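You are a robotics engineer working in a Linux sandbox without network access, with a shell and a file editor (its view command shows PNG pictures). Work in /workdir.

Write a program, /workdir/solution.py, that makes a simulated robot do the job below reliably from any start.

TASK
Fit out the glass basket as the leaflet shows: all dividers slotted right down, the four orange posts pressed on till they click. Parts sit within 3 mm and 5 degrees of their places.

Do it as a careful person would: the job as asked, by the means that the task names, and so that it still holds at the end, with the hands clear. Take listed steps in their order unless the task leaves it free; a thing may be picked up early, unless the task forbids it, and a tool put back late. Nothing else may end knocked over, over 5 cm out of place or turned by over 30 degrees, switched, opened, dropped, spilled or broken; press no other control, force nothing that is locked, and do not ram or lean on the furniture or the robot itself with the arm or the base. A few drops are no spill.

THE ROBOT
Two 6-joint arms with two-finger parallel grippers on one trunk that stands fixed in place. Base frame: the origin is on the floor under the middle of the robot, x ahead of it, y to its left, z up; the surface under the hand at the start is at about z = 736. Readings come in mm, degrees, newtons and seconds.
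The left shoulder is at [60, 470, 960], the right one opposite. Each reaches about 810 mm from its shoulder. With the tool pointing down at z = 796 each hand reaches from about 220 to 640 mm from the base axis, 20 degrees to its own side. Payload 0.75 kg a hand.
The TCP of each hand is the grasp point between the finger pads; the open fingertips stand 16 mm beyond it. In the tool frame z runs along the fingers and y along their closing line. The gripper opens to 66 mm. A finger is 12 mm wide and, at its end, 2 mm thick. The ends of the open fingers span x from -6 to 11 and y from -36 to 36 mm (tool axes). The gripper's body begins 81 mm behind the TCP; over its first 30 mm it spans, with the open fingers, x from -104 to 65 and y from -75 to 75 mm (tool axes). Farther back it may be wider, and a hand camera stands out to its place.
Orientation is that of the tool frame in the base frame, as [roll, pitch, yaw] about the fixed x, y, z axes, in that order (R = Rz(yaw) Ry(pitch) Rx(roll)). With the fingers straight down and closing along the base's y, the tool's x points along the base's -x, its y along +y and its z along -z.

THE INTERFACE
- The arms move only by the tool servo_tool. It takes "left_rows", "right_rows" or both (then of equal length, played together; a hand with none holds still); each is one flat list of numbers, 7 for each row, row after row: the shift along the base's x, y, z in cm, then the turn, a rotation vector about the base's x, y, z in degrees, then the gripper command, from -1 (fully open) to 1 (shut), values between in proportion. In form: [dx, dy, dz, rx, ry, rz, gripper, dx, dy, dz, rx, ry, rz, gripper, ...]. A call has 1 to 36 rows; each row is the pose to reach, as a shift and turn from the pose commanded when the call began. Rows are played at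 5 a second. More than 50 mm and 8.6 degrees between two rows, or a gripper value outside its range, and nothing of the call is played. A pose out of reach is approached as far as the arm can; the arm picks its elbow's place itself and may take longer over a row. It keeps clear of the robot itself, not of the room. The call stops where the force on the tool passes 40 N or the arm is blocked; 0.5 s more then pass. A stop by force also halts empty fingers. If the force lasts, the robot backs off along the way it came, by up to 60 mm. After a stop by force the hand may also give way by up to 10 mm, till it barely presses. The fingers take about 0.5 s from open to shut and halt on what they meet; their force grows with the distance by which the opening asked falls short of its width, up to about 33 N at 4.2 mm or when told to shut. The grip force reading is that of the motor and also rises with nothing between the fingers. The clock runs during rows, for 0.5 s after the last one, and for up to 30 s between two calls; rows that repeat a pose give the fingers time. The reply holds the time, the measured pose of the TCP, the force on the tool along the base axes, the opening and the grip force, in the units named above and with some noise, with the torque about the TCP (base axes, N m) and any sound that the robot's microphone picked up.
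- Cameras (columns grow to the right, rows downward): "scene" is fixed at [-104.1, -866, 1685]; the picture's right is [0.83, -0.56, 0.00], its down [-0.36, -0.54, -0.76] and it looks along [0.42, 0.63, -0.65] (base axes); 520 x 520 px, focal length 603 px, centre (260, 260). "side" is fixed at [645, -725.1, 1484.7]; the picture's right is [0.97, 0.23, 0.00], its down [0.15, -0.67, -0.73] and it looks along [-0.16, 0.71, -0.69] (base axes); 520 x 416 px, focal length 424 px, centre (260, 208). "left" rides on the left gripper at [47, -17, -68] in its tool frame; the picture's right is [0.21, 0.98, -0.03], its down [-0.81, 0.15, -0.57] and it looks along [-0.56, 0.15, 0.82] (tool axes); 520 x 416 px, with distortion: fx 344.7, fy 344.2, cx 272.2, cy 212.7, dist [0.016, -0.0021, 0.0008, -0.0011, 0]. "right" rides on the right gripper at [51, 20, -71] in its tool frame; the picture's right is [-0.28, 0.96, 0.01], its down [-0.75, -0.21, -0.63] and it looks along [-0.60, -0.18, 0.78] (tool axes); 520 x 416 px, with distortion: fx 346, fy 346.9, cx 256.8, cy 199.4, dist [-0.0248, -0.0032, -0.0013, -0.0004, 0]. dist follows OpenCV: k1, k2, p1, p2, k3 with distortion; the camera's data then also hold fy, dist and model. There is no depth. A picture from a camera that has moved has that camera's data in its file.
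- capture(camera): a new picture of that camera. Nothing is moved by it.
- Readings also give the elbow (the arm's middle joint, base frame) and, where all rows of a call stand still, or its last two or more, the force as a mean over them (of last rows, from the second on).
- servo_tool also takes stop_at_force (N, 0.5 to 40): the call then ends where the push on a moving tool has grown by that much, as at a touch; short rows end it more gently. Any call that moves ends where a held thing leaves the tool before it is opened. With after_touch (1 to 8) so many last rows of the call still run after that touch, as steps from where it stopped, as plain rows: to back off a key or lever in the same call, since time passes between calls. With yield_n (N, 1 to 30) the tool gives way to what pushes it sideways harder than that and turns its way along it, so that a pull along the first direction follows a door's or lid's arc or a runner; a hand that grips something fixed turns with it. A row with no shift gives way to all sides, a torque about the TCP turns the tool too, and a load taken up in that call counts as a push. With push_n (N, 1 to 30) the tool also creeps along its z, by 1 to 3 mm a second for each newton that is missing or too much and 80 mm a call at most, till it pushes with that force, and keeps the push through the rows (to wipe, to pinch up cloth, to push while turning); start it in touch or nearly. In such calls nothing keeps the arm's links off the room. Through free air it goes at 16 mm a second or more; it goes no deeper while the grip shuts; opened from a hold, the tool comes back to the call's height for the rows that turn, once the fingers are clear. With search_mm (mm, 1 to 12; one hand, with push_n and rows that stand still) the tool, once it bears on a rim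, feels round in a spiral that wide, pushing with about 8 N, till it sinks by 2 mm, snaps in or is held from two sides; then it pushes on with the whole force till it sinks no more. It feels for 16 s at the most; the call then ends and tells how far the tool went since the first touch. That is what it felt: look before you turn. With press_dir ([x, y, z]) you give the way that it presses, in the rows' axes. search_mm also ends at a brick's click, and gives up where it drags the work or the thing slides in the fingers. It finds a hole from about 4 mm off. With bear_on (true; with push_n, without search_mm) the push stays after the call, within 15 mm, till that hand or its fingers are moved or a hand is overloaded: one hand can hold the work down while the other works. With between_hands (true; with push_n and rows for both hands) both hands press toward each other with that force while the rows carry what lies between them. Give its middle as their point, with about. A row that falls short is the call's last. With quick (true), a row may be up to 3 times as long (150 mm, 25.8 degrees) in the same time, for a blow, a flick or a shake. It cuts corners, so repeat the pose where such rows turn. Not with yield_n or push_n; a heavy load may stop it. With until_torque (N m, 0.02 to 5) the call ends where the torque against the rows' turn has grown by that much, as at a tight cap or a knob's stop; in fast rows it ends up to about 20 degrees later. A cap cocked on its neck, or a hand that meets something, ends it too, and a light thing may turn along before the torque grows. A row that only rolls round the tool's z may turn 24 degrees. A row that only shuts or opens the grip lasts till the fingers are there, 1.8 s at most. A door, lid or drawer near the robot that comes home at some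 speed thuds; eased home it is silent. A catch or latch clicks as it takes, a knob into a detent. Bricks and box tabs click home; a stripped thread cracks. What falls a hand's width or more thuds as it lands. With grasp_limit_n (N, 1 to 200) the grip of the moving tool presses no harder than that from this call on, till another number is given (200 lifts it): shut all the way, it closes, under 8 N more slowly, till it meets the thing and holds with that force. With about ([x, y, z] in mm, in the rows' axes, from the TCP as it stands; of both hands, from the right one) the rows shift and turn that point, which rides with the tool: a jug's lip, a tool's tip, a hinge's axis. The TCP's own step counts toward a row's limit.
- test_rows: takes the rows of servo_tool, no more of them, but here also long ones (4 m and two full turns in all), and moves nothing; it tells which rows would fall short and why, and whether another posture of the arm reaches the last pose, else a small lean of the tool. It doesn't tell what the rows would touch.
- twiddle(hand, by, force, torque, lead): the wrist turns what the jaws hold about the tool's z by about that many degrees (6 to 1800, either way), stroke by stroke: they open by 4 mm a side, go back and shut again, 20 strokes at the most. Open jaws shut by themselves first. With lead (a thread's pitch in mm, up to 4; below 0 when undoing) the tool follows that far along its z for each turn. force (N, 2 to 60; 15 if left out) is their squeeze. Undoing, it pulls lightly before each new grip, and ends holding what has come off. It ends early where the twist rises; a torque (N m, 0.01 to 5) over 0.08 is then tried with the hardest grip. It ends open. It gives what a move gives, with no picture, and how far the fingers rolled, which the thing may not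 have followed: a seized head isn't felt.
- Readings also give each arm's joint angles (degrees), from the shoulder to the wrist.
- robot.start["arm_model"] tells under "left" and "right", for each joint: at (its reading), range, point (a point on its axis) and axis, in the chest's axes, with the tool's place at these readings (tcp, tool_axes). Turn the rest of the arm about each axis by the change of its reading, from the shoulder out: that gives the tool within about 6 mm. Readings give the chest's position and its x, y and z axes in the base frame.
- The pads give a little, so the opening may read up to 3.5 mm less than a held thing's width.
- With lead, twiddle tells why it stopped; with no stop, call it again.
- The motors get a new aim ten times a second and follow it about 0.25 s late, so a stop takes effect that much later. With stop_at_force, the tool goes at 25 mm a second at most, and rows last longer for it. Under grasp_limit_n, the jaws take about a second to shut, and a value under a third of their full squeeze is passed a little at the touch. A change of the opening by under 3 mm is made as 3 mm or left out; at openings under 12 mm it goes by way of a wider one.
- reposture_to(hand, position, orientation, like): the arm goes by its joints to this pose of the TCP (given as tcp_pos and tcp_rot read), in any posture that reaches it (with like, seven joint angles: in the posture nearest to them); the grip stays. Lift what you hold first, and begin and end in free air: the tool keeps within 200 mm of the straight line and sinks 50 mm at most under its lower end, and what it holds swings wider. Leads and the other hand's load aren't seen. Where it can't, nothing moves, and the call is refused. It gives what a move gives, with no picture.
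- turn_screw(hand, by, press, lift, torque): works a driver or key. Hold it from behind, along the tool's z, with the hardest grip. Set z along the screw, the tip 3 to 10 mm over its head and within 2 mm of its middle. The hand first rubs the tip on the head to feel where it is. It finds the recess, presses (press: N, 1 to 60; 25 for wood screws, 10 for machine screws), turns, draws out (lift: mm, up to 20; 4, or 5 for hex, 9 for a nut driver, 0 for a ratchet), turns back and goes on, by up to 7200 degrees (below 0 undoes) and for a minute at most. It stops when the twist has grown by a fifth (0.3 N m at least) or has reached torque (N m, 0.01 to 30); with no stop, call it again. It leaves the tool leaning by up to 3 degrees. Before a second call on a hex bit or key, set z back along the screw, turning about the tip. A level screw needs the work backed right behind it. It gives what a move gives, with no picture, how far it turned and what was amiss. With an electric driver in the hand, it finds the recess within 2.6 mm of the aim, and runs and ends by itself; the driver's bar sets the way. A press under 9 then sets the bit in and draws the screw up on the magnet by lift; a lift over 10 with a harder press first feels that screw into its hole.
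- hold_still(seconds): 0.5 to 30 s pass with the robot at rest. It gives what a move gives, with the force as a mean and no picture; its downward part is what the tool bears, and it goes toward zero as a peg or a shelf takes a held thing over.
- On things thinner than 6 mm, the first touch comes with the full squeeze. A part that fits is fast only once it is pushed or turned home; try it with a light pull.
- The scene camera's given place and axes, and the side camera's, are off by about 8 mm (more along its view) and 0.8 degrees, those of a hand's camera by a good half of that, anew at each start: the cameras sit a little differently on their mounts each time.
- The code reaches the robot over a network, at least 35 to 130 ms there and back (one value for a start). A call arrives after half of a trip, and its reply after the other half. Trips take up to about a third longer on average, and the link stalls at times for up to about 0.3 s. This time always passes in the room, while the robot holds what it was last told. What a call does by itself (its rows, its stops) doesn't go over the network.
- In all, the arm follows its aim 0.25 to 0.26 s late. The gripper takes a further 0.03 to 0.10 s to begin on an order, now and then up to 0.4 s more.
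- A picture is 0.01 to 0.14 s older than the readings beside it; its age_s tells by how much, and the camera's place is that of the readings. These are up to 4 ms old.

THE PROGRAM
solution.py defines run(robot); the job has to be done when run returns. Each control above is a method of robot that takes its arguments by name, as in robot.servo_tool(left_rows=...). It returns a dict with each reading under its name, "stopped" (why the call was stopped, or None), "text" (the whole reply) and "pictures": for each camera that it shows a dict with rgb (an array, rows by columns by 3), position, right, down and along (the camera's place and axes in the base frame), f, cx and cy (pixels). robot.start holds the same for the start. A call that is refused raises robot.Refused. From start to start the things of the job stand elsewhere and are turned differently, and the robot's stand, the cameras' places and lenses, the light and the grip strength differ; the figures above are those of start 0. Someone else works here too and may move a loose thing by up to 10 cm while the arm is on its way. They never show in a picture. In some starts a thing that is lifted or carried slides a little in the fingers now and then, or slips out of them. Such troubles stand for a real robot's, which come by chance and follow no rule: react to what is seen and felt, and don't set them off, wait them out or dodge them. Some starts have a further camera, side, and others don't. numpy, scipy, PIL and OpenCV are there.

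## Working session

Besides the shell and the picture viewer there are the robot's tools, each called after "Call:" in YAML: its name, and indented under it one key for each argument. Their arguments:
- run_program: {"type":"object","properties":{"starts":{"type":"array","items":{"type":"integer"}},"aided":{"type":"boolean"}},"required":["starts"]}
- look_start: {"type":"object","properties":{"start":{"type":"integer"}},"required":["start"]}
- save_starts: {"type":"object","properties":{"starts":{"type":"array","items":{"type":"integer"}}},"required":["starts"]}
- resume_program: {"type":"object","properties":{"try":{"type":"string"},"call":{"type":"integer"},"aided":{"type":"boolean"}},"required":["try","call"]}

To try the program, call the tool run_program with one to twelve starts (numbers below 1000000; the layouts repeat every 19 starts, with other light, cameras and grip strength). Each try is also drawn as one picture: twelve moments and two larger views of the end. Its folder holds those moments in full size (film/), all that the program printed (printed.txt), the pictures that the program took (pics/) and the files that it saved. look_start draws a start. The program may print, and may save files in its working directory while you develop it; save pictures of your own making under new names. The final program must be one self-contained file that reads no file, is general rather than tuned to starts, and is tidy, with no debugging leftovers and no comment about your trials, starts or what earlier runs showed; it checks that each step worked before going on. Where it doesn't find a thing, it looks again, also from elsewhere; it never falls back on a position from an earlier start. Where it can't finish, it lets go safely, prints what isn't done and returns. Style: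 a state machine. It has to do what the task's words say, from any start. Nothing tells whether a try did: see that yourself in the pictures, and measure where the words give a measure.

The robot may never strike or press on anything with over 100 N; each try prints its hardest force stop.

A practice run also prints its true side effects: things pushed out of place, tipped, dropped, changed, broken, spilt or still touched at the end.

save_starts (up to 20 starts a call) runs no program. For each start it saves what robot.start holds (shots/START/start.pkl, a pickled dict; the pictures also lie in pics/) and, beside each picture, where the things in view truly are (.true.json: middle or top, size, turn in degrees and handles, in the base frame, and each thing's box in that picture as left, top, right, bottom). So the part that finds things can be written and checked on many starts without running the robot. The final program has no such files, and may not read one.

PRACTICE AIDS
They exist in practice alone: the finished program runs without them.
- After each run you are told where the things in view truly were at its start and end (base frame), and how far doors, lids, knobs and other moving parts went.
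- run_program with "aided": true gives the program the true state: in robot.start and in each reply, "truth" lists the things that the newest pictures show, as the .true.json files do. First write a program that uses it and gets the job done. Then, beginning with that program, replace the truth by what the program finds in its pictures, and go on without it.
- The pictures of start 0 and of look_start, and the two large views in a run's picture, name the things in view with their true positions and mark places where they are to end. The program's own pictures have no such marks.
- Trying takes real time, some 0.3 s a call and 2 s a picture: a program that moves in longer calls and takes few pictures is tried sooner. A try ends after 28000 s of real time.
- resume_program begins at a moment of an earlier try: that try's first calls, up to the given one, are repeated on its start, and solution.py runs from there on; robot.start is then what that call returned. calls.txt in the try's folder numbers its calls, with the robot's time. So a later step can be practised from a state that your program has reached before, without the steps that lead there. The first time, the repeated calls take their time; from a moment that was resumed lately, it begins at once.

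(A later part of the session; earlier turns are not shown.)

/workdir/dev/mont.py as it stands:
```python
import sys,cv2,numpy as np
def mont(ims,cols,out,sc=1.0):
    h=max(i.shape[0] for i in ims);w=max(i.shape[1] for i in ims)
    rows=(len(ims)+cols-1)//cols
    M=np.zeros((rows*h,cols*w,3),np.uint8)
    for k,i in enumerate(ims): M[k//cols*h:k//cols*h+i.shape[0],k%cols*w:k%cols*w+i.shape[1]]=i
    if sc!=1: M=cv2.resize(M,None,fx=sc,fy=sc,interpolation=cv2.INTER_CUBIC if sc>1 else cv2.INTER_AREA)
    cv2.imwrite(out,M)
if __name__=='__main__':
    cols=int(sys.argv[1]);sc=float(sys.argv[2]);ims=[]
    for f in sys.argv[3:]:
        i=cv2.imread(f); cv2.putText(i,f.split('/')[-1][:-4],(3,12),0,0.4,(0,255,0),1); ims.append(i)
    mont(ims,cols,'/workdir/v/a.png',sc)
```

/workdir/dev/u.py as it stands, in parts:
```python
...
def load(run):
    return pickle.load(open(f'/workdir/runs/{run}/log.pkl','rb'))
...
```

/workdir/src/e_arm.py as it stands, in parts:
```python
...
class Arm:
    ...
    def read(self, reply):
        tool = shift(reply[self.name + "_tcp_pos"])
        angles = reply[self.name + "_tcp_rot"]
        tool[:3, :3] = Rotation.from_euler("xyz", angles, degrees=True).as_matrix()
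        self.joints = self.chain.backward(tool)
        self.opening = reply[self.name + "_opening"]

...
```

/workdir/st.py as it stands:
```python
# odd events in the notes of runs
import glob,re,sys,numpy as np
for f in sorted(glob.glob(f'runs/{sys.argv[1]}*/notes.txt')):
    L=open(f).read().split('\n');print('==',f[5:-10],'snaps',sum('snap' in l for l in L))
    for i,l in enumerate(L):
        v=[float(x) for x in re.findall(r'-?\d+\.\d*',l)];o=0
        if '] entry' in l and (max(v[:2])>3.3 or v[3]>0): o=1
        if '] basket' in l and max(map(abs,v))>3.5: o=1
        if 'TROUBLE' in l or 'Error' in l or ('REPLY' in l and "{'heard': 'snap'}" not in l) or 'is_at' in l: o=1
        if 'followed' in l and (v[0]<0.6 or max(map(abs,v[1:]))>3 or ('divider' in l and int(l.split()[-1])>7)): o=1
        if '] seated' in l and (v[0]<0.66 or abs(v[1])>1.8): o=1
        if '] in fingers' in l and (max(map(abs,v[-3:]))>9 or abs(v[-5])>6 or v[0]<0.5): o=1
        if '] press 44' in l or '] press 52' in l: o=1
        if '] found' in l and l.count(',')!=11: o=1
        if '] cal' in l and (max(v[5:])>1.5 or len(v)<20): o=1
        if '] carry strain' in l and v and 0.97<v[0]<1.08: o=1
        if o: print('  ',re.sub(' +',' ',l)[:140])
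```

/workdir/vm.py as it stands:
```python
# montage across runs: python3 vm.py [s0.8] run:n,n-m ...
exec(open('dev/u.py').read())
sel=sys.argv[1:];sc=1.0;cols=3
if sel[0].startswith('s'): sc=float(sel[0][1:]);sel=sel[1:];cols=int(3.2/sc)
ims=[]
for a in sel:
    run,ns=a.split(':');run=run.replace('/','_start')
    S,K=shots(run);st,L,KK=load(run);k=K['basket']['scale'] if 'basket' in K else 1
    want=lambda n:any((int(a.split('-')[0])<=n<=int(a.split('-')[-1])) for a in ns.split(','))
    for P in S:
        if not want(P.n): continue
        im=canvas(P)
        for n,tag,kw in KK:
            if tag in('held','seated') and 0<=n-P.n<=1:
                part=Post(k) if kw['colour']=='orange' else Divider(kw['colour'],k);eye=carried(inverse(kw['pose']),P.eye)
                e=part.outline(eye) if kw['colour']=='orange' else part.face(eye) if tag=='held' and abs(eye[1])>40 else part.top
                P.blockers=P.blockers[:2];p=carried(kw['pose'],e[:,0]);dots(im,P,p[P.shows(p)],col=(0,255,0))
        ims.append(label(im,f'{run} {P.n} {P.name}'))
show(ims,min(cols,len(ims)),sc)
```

Call:
run_program:
  starts: [100,101,102,103,104,105,106,107,108,109,110,111]

```text
start 100: the program ran to its end; ended at 682 s after 400 calls; force stops 0; side effects: none; picture: runs/016_start100/film.png
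truly, at the start (base frame, mm): beige glass basket middle [432.0, 110.0, 783.0], turned -163.0 degrees; grey divider middle [361.0, 484.0, 775.0], turned -159.0 degrees; blue divider middle [486.0, -156.0, 775.0], turned -164.0 degrees; grey divider middle [370.0, 452.0, 775.0], turned -161.0 degrees; blue divider middle [500.0, -204.0, 775.0], turned -164.0 degrees; grey divider middle [387.0, 404.0, 775.0], turned -161.0 degrees; blue divider middle [522.0, -264.0, 775.0], turned -168.0 degrees; grey divider middle [403.0, 357.0, 775.0], turned -161.0 degrees; blue divider middle [528.0, -300.0, 775.0], turned -172.0 degrees; orange stacking post middle [268.0, 389.0, 769.0], turned 39.0 degrees; orange stacking post middle [395.0, -260.0, 769.0], turned 32.0 degrees; orange stacking post middle [488.0, 466.0, 769.0], turned -69.0 degrees; orange stacking post middle [590.0, -204.0, 769.0], turned 41.0 degrees; black drain tray middle [507.0, -228.0, 755.0], turned -74.0 degrees; black drain tray middle [378.0, 428.0, 755.0], turned -71.0 degrees
truly, at the end (base frame, mm): beige glass basket middle [430.0, 110.0, 783.0], turned -163.0 degrees; grey divider middle [402.0, 199.0, 779.0], turned -163.0 degrees; blue divider middle [401.0, 101.0, 779.0], turned -73.0 degrees; grey divider middle [421.0, 139.0, 779.0], turned -163.0 degrees; blue divider middle [341.0, 82.0, 779.0], turned -73.0 degrees; grey divider middle [439.0, 80.0, 779.0], turned -163.0 degrees; blue divider middle [460.0, 118.0, 779.0], turned -73.0 degrees; grey divider middle [458.0, 20.0, 779.0], turned -163.0 degrees; blue divider middle [520.0, 137.0, 779.0], turned -73.0 degrees; orange stacking post middle [529.0, 297.0, 832.0], turned 130.0 degrees; orange stacking post middle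 [331.0, -78.0, 832.0], turned -23.0 degrees; orange stacking post middle [618.0, 11.0, 832.0], turned -157.0 degrees; orange stacking post middle [242.0, 208.0, 832.0], turned 90.0 degrees; black drain tray middle [379.0, 425.0, 755.0], turned -70.0 degrees; black drain tray middle [507.0, -228.0, 755.0], turned -74.0 degrees; new white cartridge middle [628.0, -374.0, 780.0], turned -77.0 degrees

start 101: the program ran to its end; ended at 680 s after 398 calls; force stops 0; side effects: none; picture: runs/016_start101/film.png
truly, at the start (base frame, mm): beige glass basket middle [461.0, 61.0, 774.0], turned 7.0 degrees; grey divider middle [399.0, 539.0, 766.0], turned 12.0 degrees; blue divider middle [465.0, -190.0, 766.0], turned -172.0 degrees; grey divider middle [400.0, 489.0, 766.0], turned -172.0 degrees; blue divider middle [473.0, -245.0, 766.0], turned -172.0 degrees; grey divider middle [406.0, 428.0, 766.0], turned -177.0 degrees; blue divider middle [481.0, -300.0, 766.0], turned -172.0 degrees; grey divider middle [409.0, 372.0, 766.0], turned -177.0 degrees; blue divider middle [489.0, -356.0, 766.0], turned -172.0 degrees; orange stacking post middle [275.0, 448.0, 759.0], turned 147.0 degrees; orange stacking post middle [349.0, -292.0, 759.0], turned -76.0 degrees; orange stacking post middle [542.0, 470.0, 759.0], turned -63.0 degrees; orange stacking post middle [605.0, -254.0, 759.0], turned 156.0 degrees; black drain tray middle [404.0, 456.0, 743.0], turned -87.0 degrees; black drain tray middle [477.0, -273.0, 743.0], turned -82.0 degrees
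truly, at the end (base frame, mm): beige glass basket middle [457.0, 61.0, 774.0], turned 7.0 degrees; grey divider middle [446.0, 164.0, 770.0], turned 7.0 degrees; blue divider middle [492.0, 66.0, 770.0], turned -83.0 degrees; grey divider middle [454.0, 96.0, 770.0], turned -173.0 degrees; blue divider middle [423.0, 57.0, 770.0], turned -83.0 degrees; grey divider middle [462.0, 27.0, 770.0], turned -173.0 degrees; blue divider middle [354.0, 49.0, 770.0], turned -84.0 degrees; grey divider middle [470.0, -42.0, 770.0], turned -173.0 degrees; blue divider middle [561.0, 73.0, 770.0], turned -83.0 degrees; orange stacking post middle [273.0, 207.0, 829.0], turned -133.0 degrees; orange stacking post middle [311.0, -123.0, 829.0], turned -24.0 degrees; orange stacking post middle [603.0, 245.0, 829.0], turned -131.0 degrees; orange stacking post middle [642.0, -85.0, 829.0], turned -152.0 degrees; black drain tray middle [404.0, 456.0, 743.0], turned -87.0 degrees; black drain tray middle [477.0, -273.0, 743.0], turned -82.0 degrees; new white cartridge middle [588.0, -418.0, 767.0], turned -83.0 degrees

start 102: the program ran to its end; ended at 659 s after 396 calls; force stops 0; side effects: none; picture: runs/016_start102/film.png
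truly, at the start (base frame, mm): beige glass basket middle [455.0, 26.0, 786.0], turned -85.0 degrees; grey divider middle [456.0, 423.0, 778.0], turned -175.0 degrees; blue divider middle [459.0, -231.0, 778.0], turned -171.0 degrees; grey divider middle [461.0, 369.0, 778.0], turned -175.0 degrees; blue divider middle [467.0, -284.0, 778.0], turned -171.0 degrees; grey divider middle [465.0, 315.0, 778.0], turned -175.0 degrees; blue divider middle [475.0, -337.0, 778.0], turned -171.0 degrees; grey divider middle [470.0, 261.0, 778.0], turned -175.0 degrees; blue divider middle [483.0, -391.0, 778.0], turned -171.0 degrees; orange stacking post middle [338.0, 332.0, 772.0], turned 68.0 degrees; orange stacking post middle [348.0, -329.0, 772.0], turned 23.0 degrees; orange stacking post middle [587.0, 352.0, 772.0], turned 131.0 degrees; orange stacking post middle [589.0, -292.0, 772.0], turned -98.0 degrees; black drain tray middle [463.0, 342.0, 756.0], turned -85.0 degrees; black drain tray middle [471.0, -311.0, 756.0], turned -81.0 degrees
truly, at the end (base frame, mm): beige glass basket middle [454.0, 26.0, 786.0], turned -85.0 degrees; grey divider middle [446.0, 127.0, 782.0], turned -175.0 degrees; blue divider middle [488.0, 30.0, 782.0], turned -85.0 degrees; grey divider middle [452.0, 60.0, 782.0], turned -175.0 degrees; blue divider middle [421.0, 24.0, 782.0], turned -85.0 degrees; grey divider middle [463.0, -73.0, 782.0], turned 5.0 degrees; blue divider middle [354.0, 19.0, 782.0], turned -85.0 degrees; grey divider middle [457.0, -7.0, 782.0], turned -175.0 degrees; blue divider middle [554.0, 35.0, 782.0], turned -85.0 degrees; orange stacking post middle [280.0, 173.0, 839.0], turned 147.0 degrees; orange stacking post middle [307.0, -147.0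, 839.0], turned 73.0 degrees; orange stacking post middle [601.0, 200.0, 839.0], turned 150.0 degrees; orange stacking post middle [628.0, -120.0, 839.0], turned -47.0 degrees; black drain tray middle [463.0, 342.0, 756.0], turned -85.0 degrees; black drain tray middle [471.0, -310.0, 756.0], turned -81.0 degrees; new white cartridge middle [577.0, -495.0, 780.0], turned -86.0 degrees

start 103: the program ran to its end; ended at 919 s after 529 calls; force stops 0; side effects: none; picture: runs/016_start103/film.png
truly, at the start (base frame, mm): beige glass basket middle [496.0, 93.0, 775.0], turned -94.0 degrees; grey divider middle [429.0, 471.0, 767.0], turned 7.0 degrees; blue divider middle [475.0, -150.0, 767.0], turned 178.0 degrees; grey divider middle [429.0, 438.0, 767.0], turned -174.0 degrees; blue divider middle [474.0, -213.0, 767.0], turned 176.0 degrees; grey divider middle [434.0, 389.0, 767.0], turned -174.0 degrees; blue divider middle [470.0, -263.0, 767.0], turned 176.0 degrees; grey divider middle [439.0, 351.0, 767.0], turned -177.0 degrees; blue divider middle [467.0, -313.0, 767.0], turned 176.0 degrees; orange stacking post middle [316.0, 401.0, 761.0], turned 54.0 degrees; orange stacking post middle [357.0, -230.0, 761.0], turned 162.0 degrees; orange stacking post middle [547.0, 426.0, 761.0], turned -105.0 degrees; orange stacking post middle [588.0, -246.0, 761.0], turned 84.0 degrees; black drain tray middle [432.0, 413.0, 746.0], turned -84.0 degrees; black drain tray middle [472.0, -238.0, 746.0], turned -94.0 degrees
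truly, at the end (base frame, mm): beige glass basket middle [496.0, 93.0, 775.0], turned -94.0 degrees; grey divider middle [504.0, 186.0, 771.0], turned -4.0 degrees; blue divider middle [403.0, 100.0, 771.0], turned -94.0 degrees; grey divider middle [499.0, 124.0, 771.0], turned 176.0 degrees; blue divider middle [466.0, 96.0, 771.0], turned -94.0 degrees; grey divider middle [494.0, 62.0, 771.0], turned 176.0 degrees; blue divider middle [528.0, 91.0, 771.0], turned -94.0 degrees; grey divider middle [489.0, 1.0, 771.0], turned 176.0 degrees; blue divider middle [446.0, -354.0, 748.0], turned 179.0 degrees; orange stacking post middle [316.0, 401.0, 761.0], turned 54.0 degrees; orange stacking post middle [356.0, -230.0, 761.0], turned 162.0 degrees; orange stacking post middle [547.0, 426.0, 761.0], turned -105.0 degrees; orange stacking post middle [588.0, -246.0, 761.0], turned 84.0 degrees; black drain tray middle [432.0, 413.0, 746.0], turned -84.0 degrees; black drain tray middle [472.0, -238.0, 746.0], turned -94.0 degrees; new white cartridge middle [579.0, -403.0, 772.0], turned -85.0 degrees
picking: stopped in row 8 (right hand): the held thing left the tool; the commanded pose is now the measured one
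choosing: no part is in reach for the blue divider 4 from the front
choosing: no part is in reach for the blue divider 4 from the front
choosing: no part is in reach for the blue divider 4 from the front
choosing: no part is in reach for the blue divider 4 from the front
choosing: no part is in reach for the blue divider 4 from the front
choosing: no part is in reach for the blue divider 4 from the front
choosing: no part is in reach for the blue divider 4 from the front
Not done: blue divider 4 from the front
Not done: far left post
Not done: far right post
Not done: near left post
Not done: near right post

start 104: the program ran to its end; ended at 695 s after 399 calls; force stops 0; side effects: none; picture: runs/016_start104/film.png
truly, at the start (base frame, mm): beige glass basket middle [419.0, 140.0, 775.0], turned -82.0 degrees; grey divider middle [380.0, 539.0, 766.0], turned -179.0 degrees; blue divider middle [507.0, -118.0, 766.0], turned 178.0 degrees; grey divider middle [381.0, 487.0, 766.0], turned -179.0 degrees; blue divider middle [505.0, -170.0, 766.0], turned 178.0 degrees; grey divider middle [382.0, 436.0, 766.0], turned -179.0 degrees; blue divider middle [504.0, -221.0, 766.0], turned 178.0 degrees; grey divider middle [383.0, 385.0, 766.0], turned -179.0 degrees; blue divider middle [502.0, -272.0, 766.0], turned 178.0 degrees; orange stacking post middle [376.0, -190.0, 761.0], turned 74.0 degrees; orange stacking post middle [500.0, 464.0, 761.0], turned 60.0 degrees; orange stacking post middle [623.0, -199.0, 761.0], turned -74.0 degrees; black drain tray middle [381.0, 462.0, 746.0], turned -89.0 degrees; black drain tray middle [505.0, -195.0, 746.0], turned -92.0 degrees
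truly, at the end (base frame, mm): beige glass basket middle [415.0, 141.0, 775.0], turned -83.0 degrees; grey divider middle [403.0, 236.0, 770.0], turned -173.0 degrees; blue divider middle [384.0, 138.0, 770.0], turned -83.0 degrees; grey divider middle [411.0, 173.0, 770.0], turned -173.0 degrees; blue divider middle [511.0, 153.0, 770.0], turned -83.0 degrees; grey divider middle [419.0, 110.0, 770.0], turned -173.0 degrees; blue divider middle [321.0, 129.0, 770.0], turned -83.0 degrees; grey divider middle [427.0, 47.0, 770.0], turned -173.0 degrees; blue divider middle [447.0, 146.0, 770.0], turned -83.0 degrees; orange stacking post middle [244.0, 274.0, 825.0], turned 100.0 degrees; orange stacking post middle [282.0, -30.0, 825.0], turned -174.0 degrees; orange stacking post middle [586.0, 9.0, 825.0], turned -81.0 degrees; black drain tray middle [381.0, 462.0, 746.0], turned -89.0 degrees; black drain tray middle [505.0, -195.0, 746.0], turned -92.0 degrees; new white cartridge middle [589.0, -400.0, 771.0], turned -82.0 degrees; red cross handle middle [625.0, -519.0, 829.0], turned -82.0 degrees

start 105: the program ran to its end; ended at 778 s after 489 calls; force stops 0; side effects: none; picture: runs/016_start105/film.png
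truly, at the start (base frame, mm): beige glass basket middle [536.0, 30.0, 788.0], turned -98.0 degrees; grey divider middle [600.0, 447.0, 779.0], turned 167.0 degrees; blue divider middle [520.0, -233.0, 779.0], turned 176.0 degrees; grey divider middle [588.0, 393.0, 779.0], turned 167.0 degrees; blue divider middle [515.0, -303.0, 779.0], turned -180.0 degrees; grey divider middle [575.0, 339.0, 779.0], turned 167.0 degrees; blue divider middle [515.0, -358.0, 779.0], turned 0.0 degrees; grey divider middle [563.0, 284.0, 779.0], turned 167.0 degrees; blue divider middle [515.0, -414.0, 779.0], turned 0.0 degrees; orange stacking post middle [456.0, 395.0, 773.0], turned -98.0 degrees; orange stacking post middle [386.0, -331.0, 773.0], turned -90.0 degrees; orange stacking post middle [707.0, 337.0, 773.0], turned -15.0 degrees; orange stacking post middle [644.0, -330.0, 773.0], turned -54.0 degrees
truly, at the end (base frame, mm): beige glass basket middle [526.0, 30.0, 788.0], turned -97.0 degrees; grey divider middle [539.0, 133.0, 784.0], turned 173.0 degrees; blue divider middle [630.0, 18.0, 784.0], turned -97.0 degrees; grey divider middle [530.0, 65.0, 784.0], turned 173.0 degrees; blue divider middle [561.0, 27.0, 784.0], turned -97.0 degrees; grey divider middle [522.0, -4.0, 784.0], turned 173.0 degrees; blue divider middle [491.0, 34.0, 784.0], turned 83.0 degrees; grey divider middle [513.0, -73.0, 784.0], turned -7.0 degrees; blue divider middle [423.0, 43.0, 784.0], turned 83.0 degrees; orange stacking post middle [381.0, 216.0, 843.0], turned -45.0 degrees; orange stacking post middle [340.0, -114.0, 843.0], turned -142.0 degrees; orange stacking post middle [711.0, 174.0, 843.0], turned -67.0 degrees; orange stacking post middle [670.0, -156.0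, 843.0], turned -76.0 degrees; black drain tray middle [515.0, -330.0, 757.0], turned -90.0 degrees; black drain tray middle [581.0, 365.0, 757.0], turned -103.0 degrees; new white cartridge middle [585.0, -512.0, 781.0], turned -96.0 degrees
picking: the part is no longer where it was

start 106: the program ran to its end; ended at 747 s after 432 calls; force stops 0; side effects: none; picture: runs/016_start106/film.png
truly, at the start (base frame, mm): beige glass basket middle [500.0, 9.0, 774.0], turned -79.0 degrees; grey divider middle [403.0, 425.0, 766.0], turned -171.0 degrees; blue divider middle [480.0, -296.0, 766.0], turned -171.0 degrees; grey divider middle [406.0, 386.0, 766.0], turned -176.0 degrees; blue divider middle [481.0, -333.0, 766.0], turned -171.0 degrees; grey divider middle [419.0, 319.0, 766.0], turned -171.0 degrees; blue divider middle [498.0, -402.0, 766.0], turned -171.0 degrees; grey divider middle [427.0, 266.0, 766.0], turned -171.0 degrees; blue divider middle [506.0, -455.0, 766.0], turned 1.0 degrees; orange stacking post middle [303.0, 336.0, 760.0], turned 72.0 degrees; orange stacking post middle [384.0, -391.0, 760.0], turned 169.0 degrees; orange stacking post middle [538.0, 364.0, 760.0], turned -109.0 degrees; orange stacking post middle [632.0, -335.0, 760.0], turned 78.0 degrees; black drain tray middle [415.0, 346.0, 744.0], turned -81.0 degrees; black drain tray middle [493.0, -375.0, 744.0], turned -81.0 degrees
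truly, at the end (base frame, mm): beige glass basket middle [499.0, 8.0, 774.0], turned -79.0 degrees; grey divider middle [479.0, 106.0, 770.0], turned -169.0 degrees; blue divider middle [467.0, 1.0, 770.0], turned -79.0 degrees; grey divider middle [493.0, 40.0, 770.0], turned -169.0 degrees; blue divider middle [401.0, -12.0, 770.0], turned -79.0 degrees; grey divider middle [519.0, -90.0, 770.0], turned 11.0 degrees; blue divider middle [597.0, 27.0, 770.0], turned -79.0 degrees; grey divider middle [506.0, -25.0, 770.0], turned -169.0 degrees; blue divider middle [532.0, 15.0, 770.0], turned 101.0 degrees; orange stacking post middle [310.0, 133.0, 827.0], turned 146.0 degrees; orange stacking post middle [374.0, -180.0, 827.0], turned -180.0 degrees; orange stacking post middle [624.0, 196.0, 827.0], turned -158.0 degrees; orange stacking post middle [687.0, -117.0, 827.0], turned 74.0 degrees; black drain tray middle [415.0, 346.0, 744.0], turned -81.0 degrees; black drain tray middle [493.0, -375.0, 744.0], turned -81.0 degrees; new white cartridge middle [615.0, -511.0, 769.0], turned -82.0 degrees

start 107: the program ran to its end; ended at 680 s after 403 calls; force stops 0; side effects: none; picture: runs/016_start107/film.png
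truly, at the start (base frame, mm): beige glass basket middle [463.0, 25.0, 777.0], turned -76.0 degrees; grey divider middle [423.0, 418.0, 769.0], turned -169.0 degrees; blue divider middle [536.0, -245.0, 769.0], turned -163.0 degrees; grey divider middle [429.0, 379.0, 769.0], turned -169.0 degrees; blue divider middle [548.0, -281.0, 769.0], turned -165.0 degrees; grey divider middle [440.0, 326.0, 769.0], turned -169.0 degrees; blue divider middle [563.0, -333.0, 769.0], turned -165.0 degrees; grey divider middle [449.0, 288.0, 769.0], turned -165.0 degrees; blue divider middle [585.0, -396.0, 769.0], turned -166.0 degrees; orange stacking post middle [311.0, 328.0, 763.0], turned 3.0 degrees; orange stacking post middle [444.0, -340.0, 763.0], turned -107.0 degrees; orange stacking post middle [558.0, 377.0, 763.0], turned -27.0 degrees; orange stacking post middle [666.0, -276.0, 763.0], turned 180.0 degrees; black drain tray middle [435.0, 352.0, 747.0], turned -79.0 degrees; black drain tray middle [555.0, -307.0, 747.0], turned -75.0 degrees
truly, at the end (base frame, mm): beige glass basket middle [461.0, 25.0, 777.0], turned -76.0 degrees; grey divider middle [437.0, 123.0, 773.0], turned -166.0 degrees; blue divider middle [363.0, 1.0, 773.0], turned -76.0 degrees; grey divider middle [470.0, -8.0, 773.0], turned -166.0 degrees; blue divider middle [429.0, 17.0, 773.0], turned -76.0 degrees; grey divider middle [486.0, -73.0, 773.0], turned 14.0 degrees; blue divider middle [495.0, 33.0, 773.0], turned -76.0 degrees; grey divider middle [454.0, 58.0, 773.0], turned -166.0 degrees; blue divider middle [560.0, 49.0, 773.0], turned -76.0 degrees; orange stacking post middle [265.0, 143.0, 830.0], turned -43.0 degrees; orange stacking post middle [343.0,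 -171.0, 830.0], turned -66.0 degrees; orange stacking post middle [580.0, 221.0, 830.0], turned -13.0 degrees; orange stacking post middle [658.0, -93.0, 830.0], turned 164.0 degrees; black drain tray middle [435.0, 352.0, 747.0], turned -79.0 degrees; black drain tray middle [555.0, -307.0, 747.0], turned -75.0 degrees; new white cartridge middle [647.0, -475.0, 771.0], turned -79.0 degrees

start 108: the program ran to its end; ended at 700 s after 426 calls; force stops 0; side effects: none; picture: runs/016_start108/film.png
truly, at the start (base frame, mm): beige glass basket middle [482.0, -137.0, 792.0], turned -97.0 degrees; grey divider middle [541.0, 271.0, 783.0], turned 172.0 degrees; blue divider middle [464.0, -412.0, 783.0], turned 175.0 degrees; grey divider middle [459.0, -467.0, 783.0], turned 176.0 degrees; blue divider middle [533.0, 216.0, 783.0], turned 172.0 degrees; grey divider middle [455.0, -523.0, 783.0], turned -4.0 degrees; blue divider middle [525.0, 161.0, 783.0], turned -8.0 degrees; grey divider middle [521.0, 124.0, 783.0], turned 176.0 degrees; blue divider middle [447.0, -573.0, 783.0], turned 180.0 degrees; orange stacking post middle [394.0, 206.0, 777.0], turned -52.0 degrees; orange stacking post middle [328.0, -485.0, 777.0], turned -129.0 degrees; orange stacking post middle [668.0, 169.0, 777.0], turned -9.0 degrees; orange stacking post middle [586.0, -506.0, 777.0], turned 69.0 degrees; black drain tray middle [529.0, 188.0, 760.0], turned -98.0 degrees; black drain tray middle [457.0, -495.0, 760.0], turned -95.0 degrees; new white cartridge middle [492.0, -668.0, 785.0], turned -100.0 degrees
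truly, at the end (base frame, mm): beige glass basket middle [473.0, -139.0, 792.0], turned -98.0 degrees; grey divider middle [487.0, -36.0, 787.0], turned 172.0 degrees; blue divider middle [438.0, -134.0, 787.0], turned -98.0 degrees; grey divider middle [468.0, -173.0, 787.0], turned 172.0 degrees; blue divider middle [576.0, -153.0, 787.0], turned 82.0 degrees; grey divider middle [459.0, -241.0, 787.0], turned -8.0 degrees; blue divider middle [370.0, -125.0, 787.0], turned -98.0 degrees; grey divider middle [478.0, -104.0, 787.0], turned 172.0 degrees; blue divider middle [507.0, -143.0, 787.0], turned -98.0 degrees; orange stacking post middle [330.0, 49.0, 846.0], turned -2.0 degrees; orange stacking post middle [285.0, -281.0, 846.0], turned 165.0 degrees; orange stacking post middle [660.0, 4.0, 846.0], turned -47.0 degrees; orange stacking post middle [615.0, -326.0, 846.0], turned 61.0 degrees; black drain tray middle [457.0, -495.0, 760.0], turned -95.0 degrees; black drain tray middle [529.0, 188.0, 760.0], turned -98.0 degrees; new white cartridge middle [492.0, -668.0, 785.0], turned -100.0 degrees

start 109: the program ran to its end; ended at 709 s after 435 calls; force stops 0; side effects: none; picture: runs/016_start109/film.png
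truly, at the start (base frame, mm): beige glass basket middle [485.0, 3.0, 773.0], turned -91.0 degrees; grey divider middle [480.0, -264.0, 765.0], turned 174.0 degrees; blue divider middle [470.0, 449.0, 765.0], turned 175.0 degrees; grey divider middle [466.0, 397.0, 765.0], turned 175.0 degrees; blue divider middle [457.0, 295.0, 765.0], turned 175.0 degrees; grey divider middle [461.0, 346.0, 765.0], turned 175.0 degrees; blue divider middle [469.0, -353.0, 765.0], turned 174.0 degrees; grey divider middle [475.0, -302.0, 765.0], turned 173.0 degrees; blue divider middle [467.0, -421.0, 765.0], turned 178.0 degrees; orange stacking post middle [345.0, 382.0, 759.0], turned -163.0 degrees; orange stacking post middle [354.0, -314.0, 759.0], turned 131.0 degrees; orange stacking post middle [565.0, 362.0, 759.0], turned -19.0 degrees; orange stacking post middle [591.0, -341.0, 759.0], turned 154.0 degrees; black drain tray middle [464.0, 372.0, 744.0], turned -95.0 degrees; black drain tray middle [472.0, -328.0, 744.0], turned -96.0 degrees
truly, at the end (base frame, mm): beige glass basket middle [482.0, 2.0, 773.0], turned -91.0 degrees; grey divider middle [482.0, -30.0, 769.0], turned 179.0 degrees; blue divider middle [450.0, 2.0, 769.0], turned 89.0 degrees; grey divider middle [484.0, 98.0, 769.0], turned 179.0 degrees; blue divider middle [579.0, 0.0, 769.0], turned 89.0 degrees; grey divider middle [483.0, 34.0, 769.0], turned 179.0 degrees; blue divider middle [515.0, 2.0, 769.0], turned -91.0 degrees; grey divider middle [481.0, -94.0, 769.0], turned 179.0 degrees; blue divider middle [386.0, 3.0, 769.0], turned -91.0 degrees; orange stacking post middle [331.0, 158.0, 823.0], turned 134.0 degrees; orange stacking post middle [327.0, -149.0, 823.0],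 turned -180.0 degrees; orange stacking post middle [638.0, 154.0, 823.0], turned -81.0 degrees; orange stacking post middle [634.0, -154.0, 823.0], turned -162.0 degrees; black drain tray middle [464.0, 372.0, 744.0], turned -95.0 degrees; black drain tray middle [473.0, -328.0, 744.0], turned -96.0 degrees; new white cartridge middle [554.0, -522.0, 769.0], turned -90.0 degrees
slotting: the part has not entered its seat

start 110: the program ran to its end; ended at 772 s after 461 calls; force stops 0; side effects: none; picture: runs/016_start110/film.png
truly, at the start (base frame, mm): beige glass basket middle [477.0, 148.0, 780.0], turned -80.0 degrees; grey divider middle [371.0, 530.0, 772.0], turned -178.0 degrees; blue divider middle [512.0, -128.0, 772.0], turned -164.0 degrees; grey divider middle [381.0, 477.0, 772.0], turned -170.0 degrees; blue divider middle [535.0, -196.0, 772.0], turned -166.0 degrees; grey divider middle [390.0, 425.0, 772.0], turned -170.0 degrees; blue divider middle [548.0, -248.0, 772.0], turned -166.0 degrees; grey divider middle [401.0, 359.0, 772.0], turned -169.0 degrees; blue divider middle [564.0, -316.0, 772.0], turned -170.0 degrees; orange stacking post middle [264.0, 428.0, 766.0], turned 106.0 degrees; orange stacking post middle [421.0, -253.0, 766.0], turned 144.0 degrees; orange stacking post middle [662.0, -191.0, 766.0], turned 34.0 degrees; black drain tray middle [541.0, -222.0, 750.0], turned -76.0 degrees; black drain tray middle [385.0, 451.0, 750.0], turned -80.0 degrees
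truly, at the end (base frame, mm): beige glass basket middle [471.0, 144.0, 780.0], turned -80.0 degrees; grey divider middle [454.0, 242.0, 776.0], turned -170.0 degrees; blue divider middle [373.0, 127.0, 776.0], turned -80.0 degrees; grey divider middle [466.0, 177.0, 776.0], turned -170.0 degrees; blue divider middle [439.0, 139.0, 776.0], turned -80.0 degrees; grey divider middle [477.0, 111.0, 776.0], turned -170.0 degrees; blue divider middle [505.0, 150.0, 776.0], turned -80.0 degrees; grey divider middle [489.0, 46.0, 776.0], turned -170.0 degrees; blue divider middle [570.0, 162.0, 776.0], turned -80.0 degrees; orange stacking post middle [286.0, 274.0, 832.0], turned -137.0 degrees; orange stacking post middle [342.0, -41.0, 832.0], turned -145.0 degrees; orange stacking post middle [601.0, 329.0, 832.0], turned -19.0 degrees; orange stacking post middle [656.0, 15.0, 832.0], turned 74.0 degrees; black drain tray middle [385.0, 451.0, 750.0], turned -80.0 degrees; black drain tray middle [541.0, -223.0, 750.0], turned -75.0 degrees; new white cartridge middle [687.0, -347.0, 775.0], turned -77.0 degrees

start 111: the program ran to its end; ended at 712 s after 431 calls; force stops 0; side effects: none; picture: runs/016_start111/film.png
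truly, at the start (base frame, mm): beige glass basket middle [523.0, -12.0, 789.0], turned -82.0 degrees; grey divider middle [520.0, -337.0, 781.0], turned 17.0 degrees; blue divider middle [380.0, 391.0, 781.0], turned -171.0 degrees; grey divider middle [388.0, 338.0, 781.0], turned -171.0 degrees; blue divider middle [501.0, -273.0, 781.0], turned 19.0 degrees; grey divider middle [397.0, 286.0, 781.0], turned -171.0 degrees; blue divider middle [535.0, -388.0, 781.0], turned -163.0 degrees; grey divider middle [551.0, -439.0, 781.0], turned -163.0 degrees; blue divider middle [406.0, 246.0, 781.0], turned -172.0 degrees; orange stacking post middle [282.0, 293.0, 775.0], turned -70.0 degrees; orange stacking post middle [385.0, -406.0, 775.0], turned 136.0 degrees; orange stacking post middle [514.0, 332.0, 775.0], turned -32.0 degrees; orange stacking post middle [645.0, -326.0, 775.0], turned 53.0 degrees; black drain tray middle [393.0, 312.0, 759.0], turned -81.0 degrees; black drain tray middle [527.0, -362.0, 759.0], turned -73.0 degrees
truly, at the end (base frame, mm): beige glass basket middle [522.0, -12.0, 789.0], turned -82.0 degrees; grey divider middle [527.0, -44.0, 785.0], turned 8.0 degrees; blue divider middle [554.0, -7.0, 785.0], turned 98.0 degrees; grey divider middle [518.0, 21.0, 785.0], turned -172.0 degrees; blue divider middle [424.0, -26.0, 785.0], turned 98.0 degrees; grey divider middle [508.0, 86.0, 785.0], turned -172.0 degrees; blue divider middle [490.0, -16.0, 785.0], turned -82.0 degrees; grey divider middle [536.0, -110.0, 785.0], turned -172.0 degrees; blue divider middle [621.0, 1.0, 785.0], turned 98.0 degrees; orange stacking post middle [343.0, 123.0, 841.0], turned 14.0 degrees; orange stacking post middle [387.0, -191.0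, 841.0], turned -111.0 degrees; orange stacking post middle [657.0, 167.0, 841.0], turned 9.0 degrees; orange stacking post middle [701.0, -147.0, 841.0], turned 32.0 degrees; black drain tray middle [392.0, 314.0, 759.0], turned -81.0 degrees; black drain tray middle [527.0, -362.0, 759.0], turned -73.0 degrees; new white cartridge middle [658.0, -501.0, 784.0], turned -77.0 degrees
picking: the part is no longer where it was
```

```bash
cd /workdir; cp solution.py v/sol_016.py; cp -r src v/src_016; python3 st.py 016 | cut -c1-150 | grep -v "seated 0.[0-4]"; grep -B8 -A2 "left the tool" runs/016_start103/notes.txt | cut -c1-200 | head -14
```

```text
== 016_start100 snaps 4
== 016_start101 snaps 4
   [71] in fingers 0.49 5 [-0.07 0.23 -0. -0.02 -0.3 1.03]
   [145] in fingers 0.45 5 [-0.1 0.38 -0.09 0.76 -0.29 -0.3 ]
== 016_start102 snaps 4
== 016_start103 snaps 0
   [220] REPLY {'stopped': 'stopped in row 8 (right hand): the held thing left the tool; the commanded pose is now the measured one', 'stopped 
   [220] TROUBLE picking stopped in row 8 (right hand): the held thing left the tool; the commanded pose is now the measured one 
   [259] found ['orange', 'orange', 'blue', 'orange', 'orange']
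   [297] TROUBLE choosing no part is in reach for the blue divider 4 from the front 
   [336] found ['orange', 'orange', 'orange', 'orange']
   [336] TROUBLE choosing no part is in reach for the blue divider 4 from the front 
   [374] found ['orange', 'orange', 'orange', 'orange']
   [374] TROUBLE choosing no part is in reach for the blue divider 4 from the front 
   [412] found ['orange', 'orange', 'orange', 'orange']
   [412] TROUBLE choosing no part is in reach for the blue divider 4 from the front 
   [450] found ['orange', 'orange', 'orange', 'orange']
   [450] TROUBLE choosing no part is in reach for the blue divider 4 from the front 
   [488] found ['orange', 'orange', 'orange', 'orange']
   [488] TROUBLE choosing no part is in reach for the blue divider 4 from the front 
   [526] found ['orange', 'orange', 'orange', 'orange']
   [526] TROUBLE choosing no part is in reach for the blue divider 4 from the front 
== 016_start104 snaps 4
== 016_start105 snaps 4
   [277] divider followed 0.49 [-0. 0. 0.07 0.01 0.09 0. ] 1
   [277] TROUBLE picking the part is no longer where it was 
   [316] found ['orange', 'orange', 'blue', 'orange', 'orange']
   [452] press 44 [7.8, -10.0, 23.4]
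== 016_start106 snaps 4
== 016_start107 snaps 4
   [184] in fingers 0.75 5 [ -0.01 6.83 -0.07 2.84 0.08 -14.18]
== 016_start108 snaps 4
   [57] found ['blue', 'blue', 'grey', 'grey', 'orange', 'orange', 'grey', 'grey', 'blue', 'blue', 'orange', 'orange', 'orange']
== 016_start109 snaps 4
   [182] entry [1.05 4.53] -9.99 1.63
   [182] TROUBLE slotting the part has not entered its seat 
   [425] press 44 [2.9, 7.4, 32.6]
== 016_start110 snaps 4
   [155] in fingers 0.43 5 [-0. -0.09 -0.11 0.41 -0.14 -0.69]
   [422] press 44 [7.0, -7.8, 22.2]
== 016_start111 snaps 4
   [238] divider followed 0.93 [ 0. 0. -0.25 -0.2 1.42 0. ] 11
   [238] TROUBLE picking the part is no longer where it was 
   [277] found ['blue', 'orange', 'orange', 'orange', 'orange']
[205] down [ 0.13  0.15 -0.15  0.18  0.27  0.19] [-6.6, -6.4, 2.0]
[210] basket [-0.01 -0.33 -0.35]
[210] seated 0.83 -0.64 [166, 118]
[210] ==== blue divider 3 from the front
[210] plan 2.44 right [-119.74    0.    -12.  ] 35.00 [ 465.9  -314.76  794.75]
[214] divider followed 0.93 [-0.    0.    0.07  0.01  0.19  0.  ] 1
[217] at part [ 0.07 -0.09 -0.06  0.49 -0.58 -0.07]
[218] shut 2.90 [ 0.37 -0.41 -0.13  1.14  0.45  0.42]
[220] REPLY {'stopped': 'stopped in row 8 (right hand): the held thing left the tool; the commanded pose is now the measured one', 'stopped in row 8 (right hand)': 'the held thing left the tool; the c
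[220] TROUBLE picking stopped in row 8 (right hand): the held thing left the tool; the commanded pose is now the measured one 
[241] basket [-0.01  0.05  0.13]
[250] post [315.41 399.43   4.06] [0.96 0.96 0.   0.  ]
```

```bash
cd /workdir && grep -h "\] post \[" runs/016_start108/notes.txt | cut -c1-100; grep -h "\] divider blue" runs/016_start103/notes.txt | tail -6 | cut -c1-120; for s in 105 109 110; do grep -h -B8 "press 44" runs/016_start$s/notes.txt | grep "press\|entry\|fingers" | cut -c1-90; done; python3 vm.py s0.8 016/105:277 016/111:238 016/110:154-155 016/101:145 015/36:126 016/109:181-182
```

```text
[48] post [280.63 -21.99   4.  ] [0.75 0.64 0.   0.  ]
[48] post [389.01 205.67   4.03] [0.96 0.96 0.8  0.95]
[48] post [663.49 170.54   4.08] [0.95 0.96 0.96 0.96]
[48] post [274.68 -56.04   4.01] [0.81 0.71 0.   0.  ]
[48] post [279.86 -26.89   3.99] [0.74 0.62 0.   0.  ]
[57] post [ 325.88 -484.91    4.16] [0.96 0.96 0.94 0.82]
[57] post [ 583.38 -504.7     4.08] [0.95 0.96 0.95 0.96]
[57] post [ 446.77 -771.88    4.03] [0.   0.   0.87 0.85]
[57] divider blue 2.2 [ 468.98 -264.63  794.86] -3.96 0.94
[57] divider blue 2.16 [ 465.9  -314.76  794.75] -3.98 0.92
[57] divider blue 2.18 [ 472.56 -214.66  794.76] -3.96 0.91
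[57] divider blue 2.11 [ 473.55 -151.72  794.63] -2.13 0.80
[259] divider blue 2.24 [ 468.99 -264.56  794.99] -3.95 0.91
[488] divider blue 2.0 [ 455.34 -363.8   794.98] -1.20 0.36
[447] in fingers 0.89 1 [-0.1  -0.67  0.    1.26  0.   -0.34]
[447] entry [1.3  0.66] -12.62 -12.42
[448] press 34 [5.3, -6.3, 23.0]
[451] in fingers 0.89 1 [-0.04 -0.5   0.    0.13 -0.07  0.22]
[451] entry [1.17 0.89] -12.76 -12.39
[452] press 44 [7.8, -10.0, 23.4]
[420] in fingers 0.89 1 [ 0.01 -0.1   0.    0.04 -0.03  0.01]
[420] entry [0.04 0.53] -11.77 -11.67
[421] press 34 [4.7, 5.3, 23.8]
[424] in fingers 0.89 1 [ 0.01  0.06 -0.    0.04 -0.16  0.17]
[424] entry [0.2  0.77] -12.12 -12.00
[425] press 44 [2.9, 7.4, 32.6]
[417] in fingers 0.90 1 [ 0.07 -0.39 -0.    1.17  0.03  0.03]
[417] entry [0.2  1.03] -12.87 -12.36
[418] press 34 [4.3, -1.3, 20.5]
[421] in fingers 0.89 1 [ 0.06 -0.73 -0.   -0.01  0.03  0.82]
[421] entry [0.11 1.18] -12.77 -12.49
[422] press 44 [7.0, -7.8, 22.2]
```

View /workdir/v/a.png

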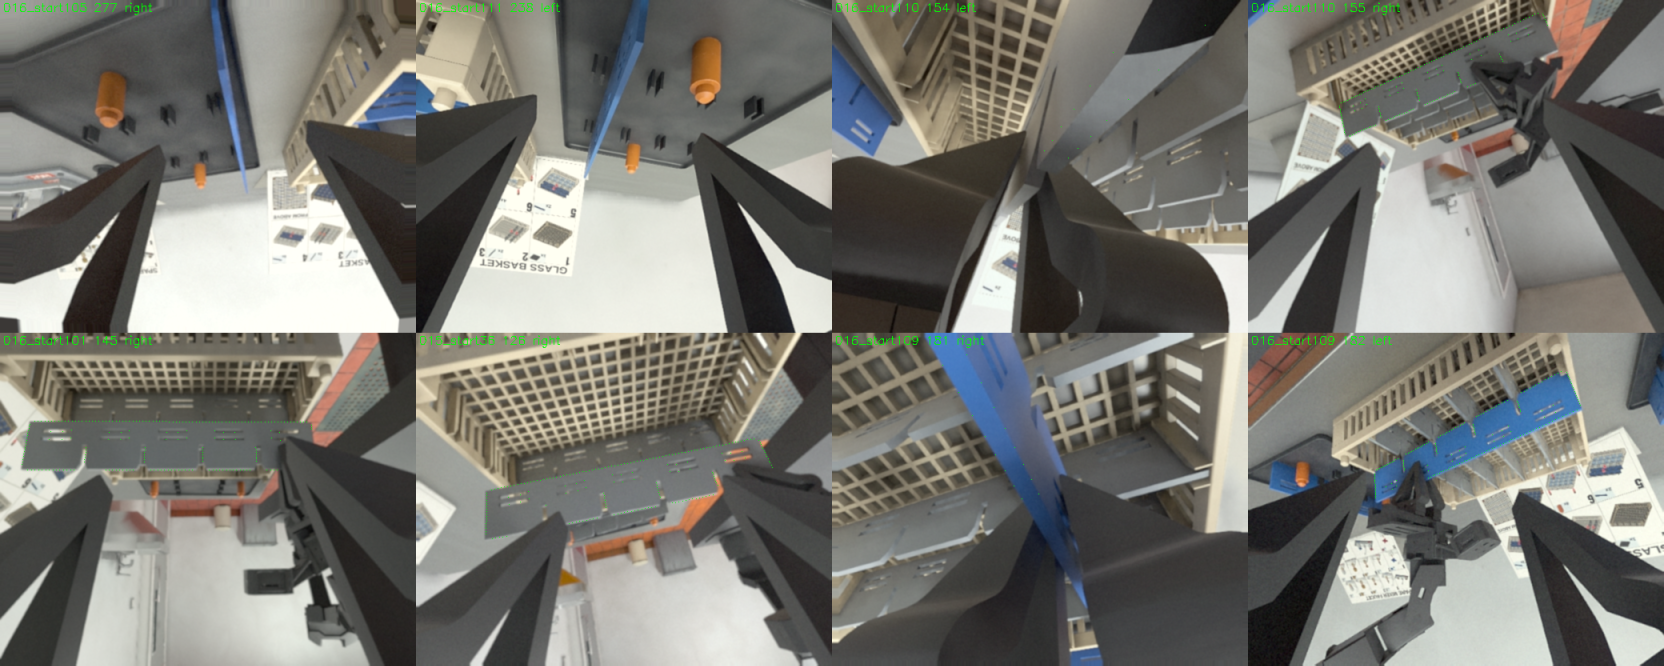

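```bash
cd /workdir && grep -B9 "has not entered" runs/016_start109/notes.txt | cut -c1-110; cat > t21.py <<'E'
exec(open('dev/u.py').read())
for run,ns in (('016_start105',(441,444,448,452)),('016_start110',(411,414,418,422)),('016_start109',(414,417,421,425)),('016_start103',(218,219,220))):
    st,L,K=load(run)
    for n in ns:
        name,kw,o=L[n-1]
        if name!='servo_tool': print(n,name);continue
        h=list(kw)[0][:-5]
        print(run[-3:],n,h,np.array(kw[h+'_rows'][-7:-1]).round(1),*[o[h+'_'+k] for k in('tcp_pos','force','opening','grip_force','joint angles')])
E
python3 t21.py
```

```text
[168] at part [-0.   -0.15  0.18 -0.31  0.42 -1.23]
[169] shut 3.10 [-0.29 -0.15  0.16 -0.6  -0.55 -1.62]
[171] carry strain 0
[176] in fingers 0.83 1 [ 0.06  0.19 -0.08  0.75  0.19  0.7 ]
[176] basket [ 0.05  0.55 -0.41]
[179] over slot [-0.07 -0.03 -0.01 -0.3   0.01 -0.37]
[182] in fingers 0.79 5 [ 0.08  2.42  0.06  1.34 -0.05 -3.11]
[182] basket [-0.13  0.12  0.77]
[182] entry [1.05 4.53] -9.99 1.63
[182] TROUBLE slotting the part has not entered its seat 
105 441 left [-0.3  0.3 -1.8  0.6  0.6 -0.1] [384.6, 223.7, 850.5] [1.4, -2.8, 2.9] 21.5 26.3 [43.3, 12.0, 0.0, 121.8, -26.8, 28.4, 60.0]
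105 444 left [-1.1  1.  -2.3  2.6  3.   0.4] [383.5, 224.2, 846.0] [7.6, -4.9, 16.1] 21.5 26.2 [43.4, 12.6, 0.0, 122.0, -27.5, 28.2, 60.7]
105 448 left [-1.7  1.6 -3.5  4.   4.6  0.7] [383.5, 224.3, 845.8] [5.3, -6.3, 23.0] 21.5 26.3 [43.4, 12.6, 0.0, 122.1, -27.8, 28.1, 60.8]
105 452 left [-2.2  2.1 -4.4  5.2  5.9  0.9] [380.7, 225.1, 838.6] [7.8, -10.0, 23.4] 21.5 26.2 [43.5, 13.5, 0.0, 122.4, -27.9, 27.7, 61.2]
110 411 left [-0.6  0.4 -1.8  0.9  0.7 -0.1] [290.6, 273.0, 841.9] [1.5, 0.2, 3.5] 20.3 27.0 [46.9, 0.8, 0.0, 137.5, -18.5, 31.9, 51.4]
110 414 left [-0.9  0.9 -1.3  2.1  2.2  0.3] [288.5, 273.8, 836.2] [6.4, -3.6, 10.5] 20.3 26.4 [47.0, 1.7, 0.0, 137.9, -18.6, 31.2, 51.5]
110 418 left [-1.3  1.3 -2.   3.2  3.3  0.4] [288.2, 274.0, 835.3] [4.3, -1.3, 20.5] 20.3 26.9 [47.1, 1.8, 0.0, 138.1, -19.2, 30.9, 52.6]
110 422 left [-1.7  1.8 -2.6  4.2  4.2  0.6] [287.9, 274.2, 832.6] [7.0, -7.8, 22.2] 20.3 27.3 [47.2, 2.3, 0.0, 138.3, -19.9, 30.1, 53.8]
109 414 right [-0.2 -0.6 -2.3 -1.2  0.8 -0.2] [329.7, -153.1, 832.3] [0.4, 1.5, 2.1] 19.9 33.6 [57.8, 17.1, 0.0, 118.9, -34.9, 31.0, 69.8]
109 417 right [-0.8 -1.2 -2.3 -3.   2.2 -0.5] [328.9, -154.7, 826.5] [4.2, 4.1, 16.3] 19.9 33.1 [57.8, 17.7, 0.0, 119.4, -36.0, 30.3, 70.9]
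109 421 right [-1.3 -1.9 -3.5 -4.6  3.4 -0.7] [328.8, -154.8, 826.2] [4.7, 5.3, 23.8] 19.9 32.7 [57.8, 17.7, 0.0, 119.5, -36.3, 30.1, 71.1]
109 425 right [-1.7 -2.5 -4.4 -6.   4.4 -1. ] [329.1, -155.3, 825.2] [2.9, 7.4, 32.6] 19.9 32.8 [57.8, 17.8, 0.0, 119.7, -36.9, 29.8, 71.6]
103 218 right [0. 0. 0. 0. 0. 0.] [351.2, -312.2, 782.2] [-2.2, -1.9, 2.5] 2.9 30.0 [43.8, 17.3, 0.0, 143.5, -100.8, 26.5, 146.8]
103 219 right [ 0.2  0.5  3.9  1.6 -1.1  0.3] [350.1, -311.1, 811.2] [0.2, 0.7, -3.7] 2.9 29.9 [43.9, 10.3, 0.0, 143.6, -86.9, 25.7, 131.0]
103 220 right [-0.5 -0.2 10.5  0.   0.6  0.6] [348.0, -309.9, 915.0] [-0.4, -0.4, 0.2] 0.0 23.7 [43.9, -9.8, 0.0, 138.2, -45.9, 36.1, 84.1]
```

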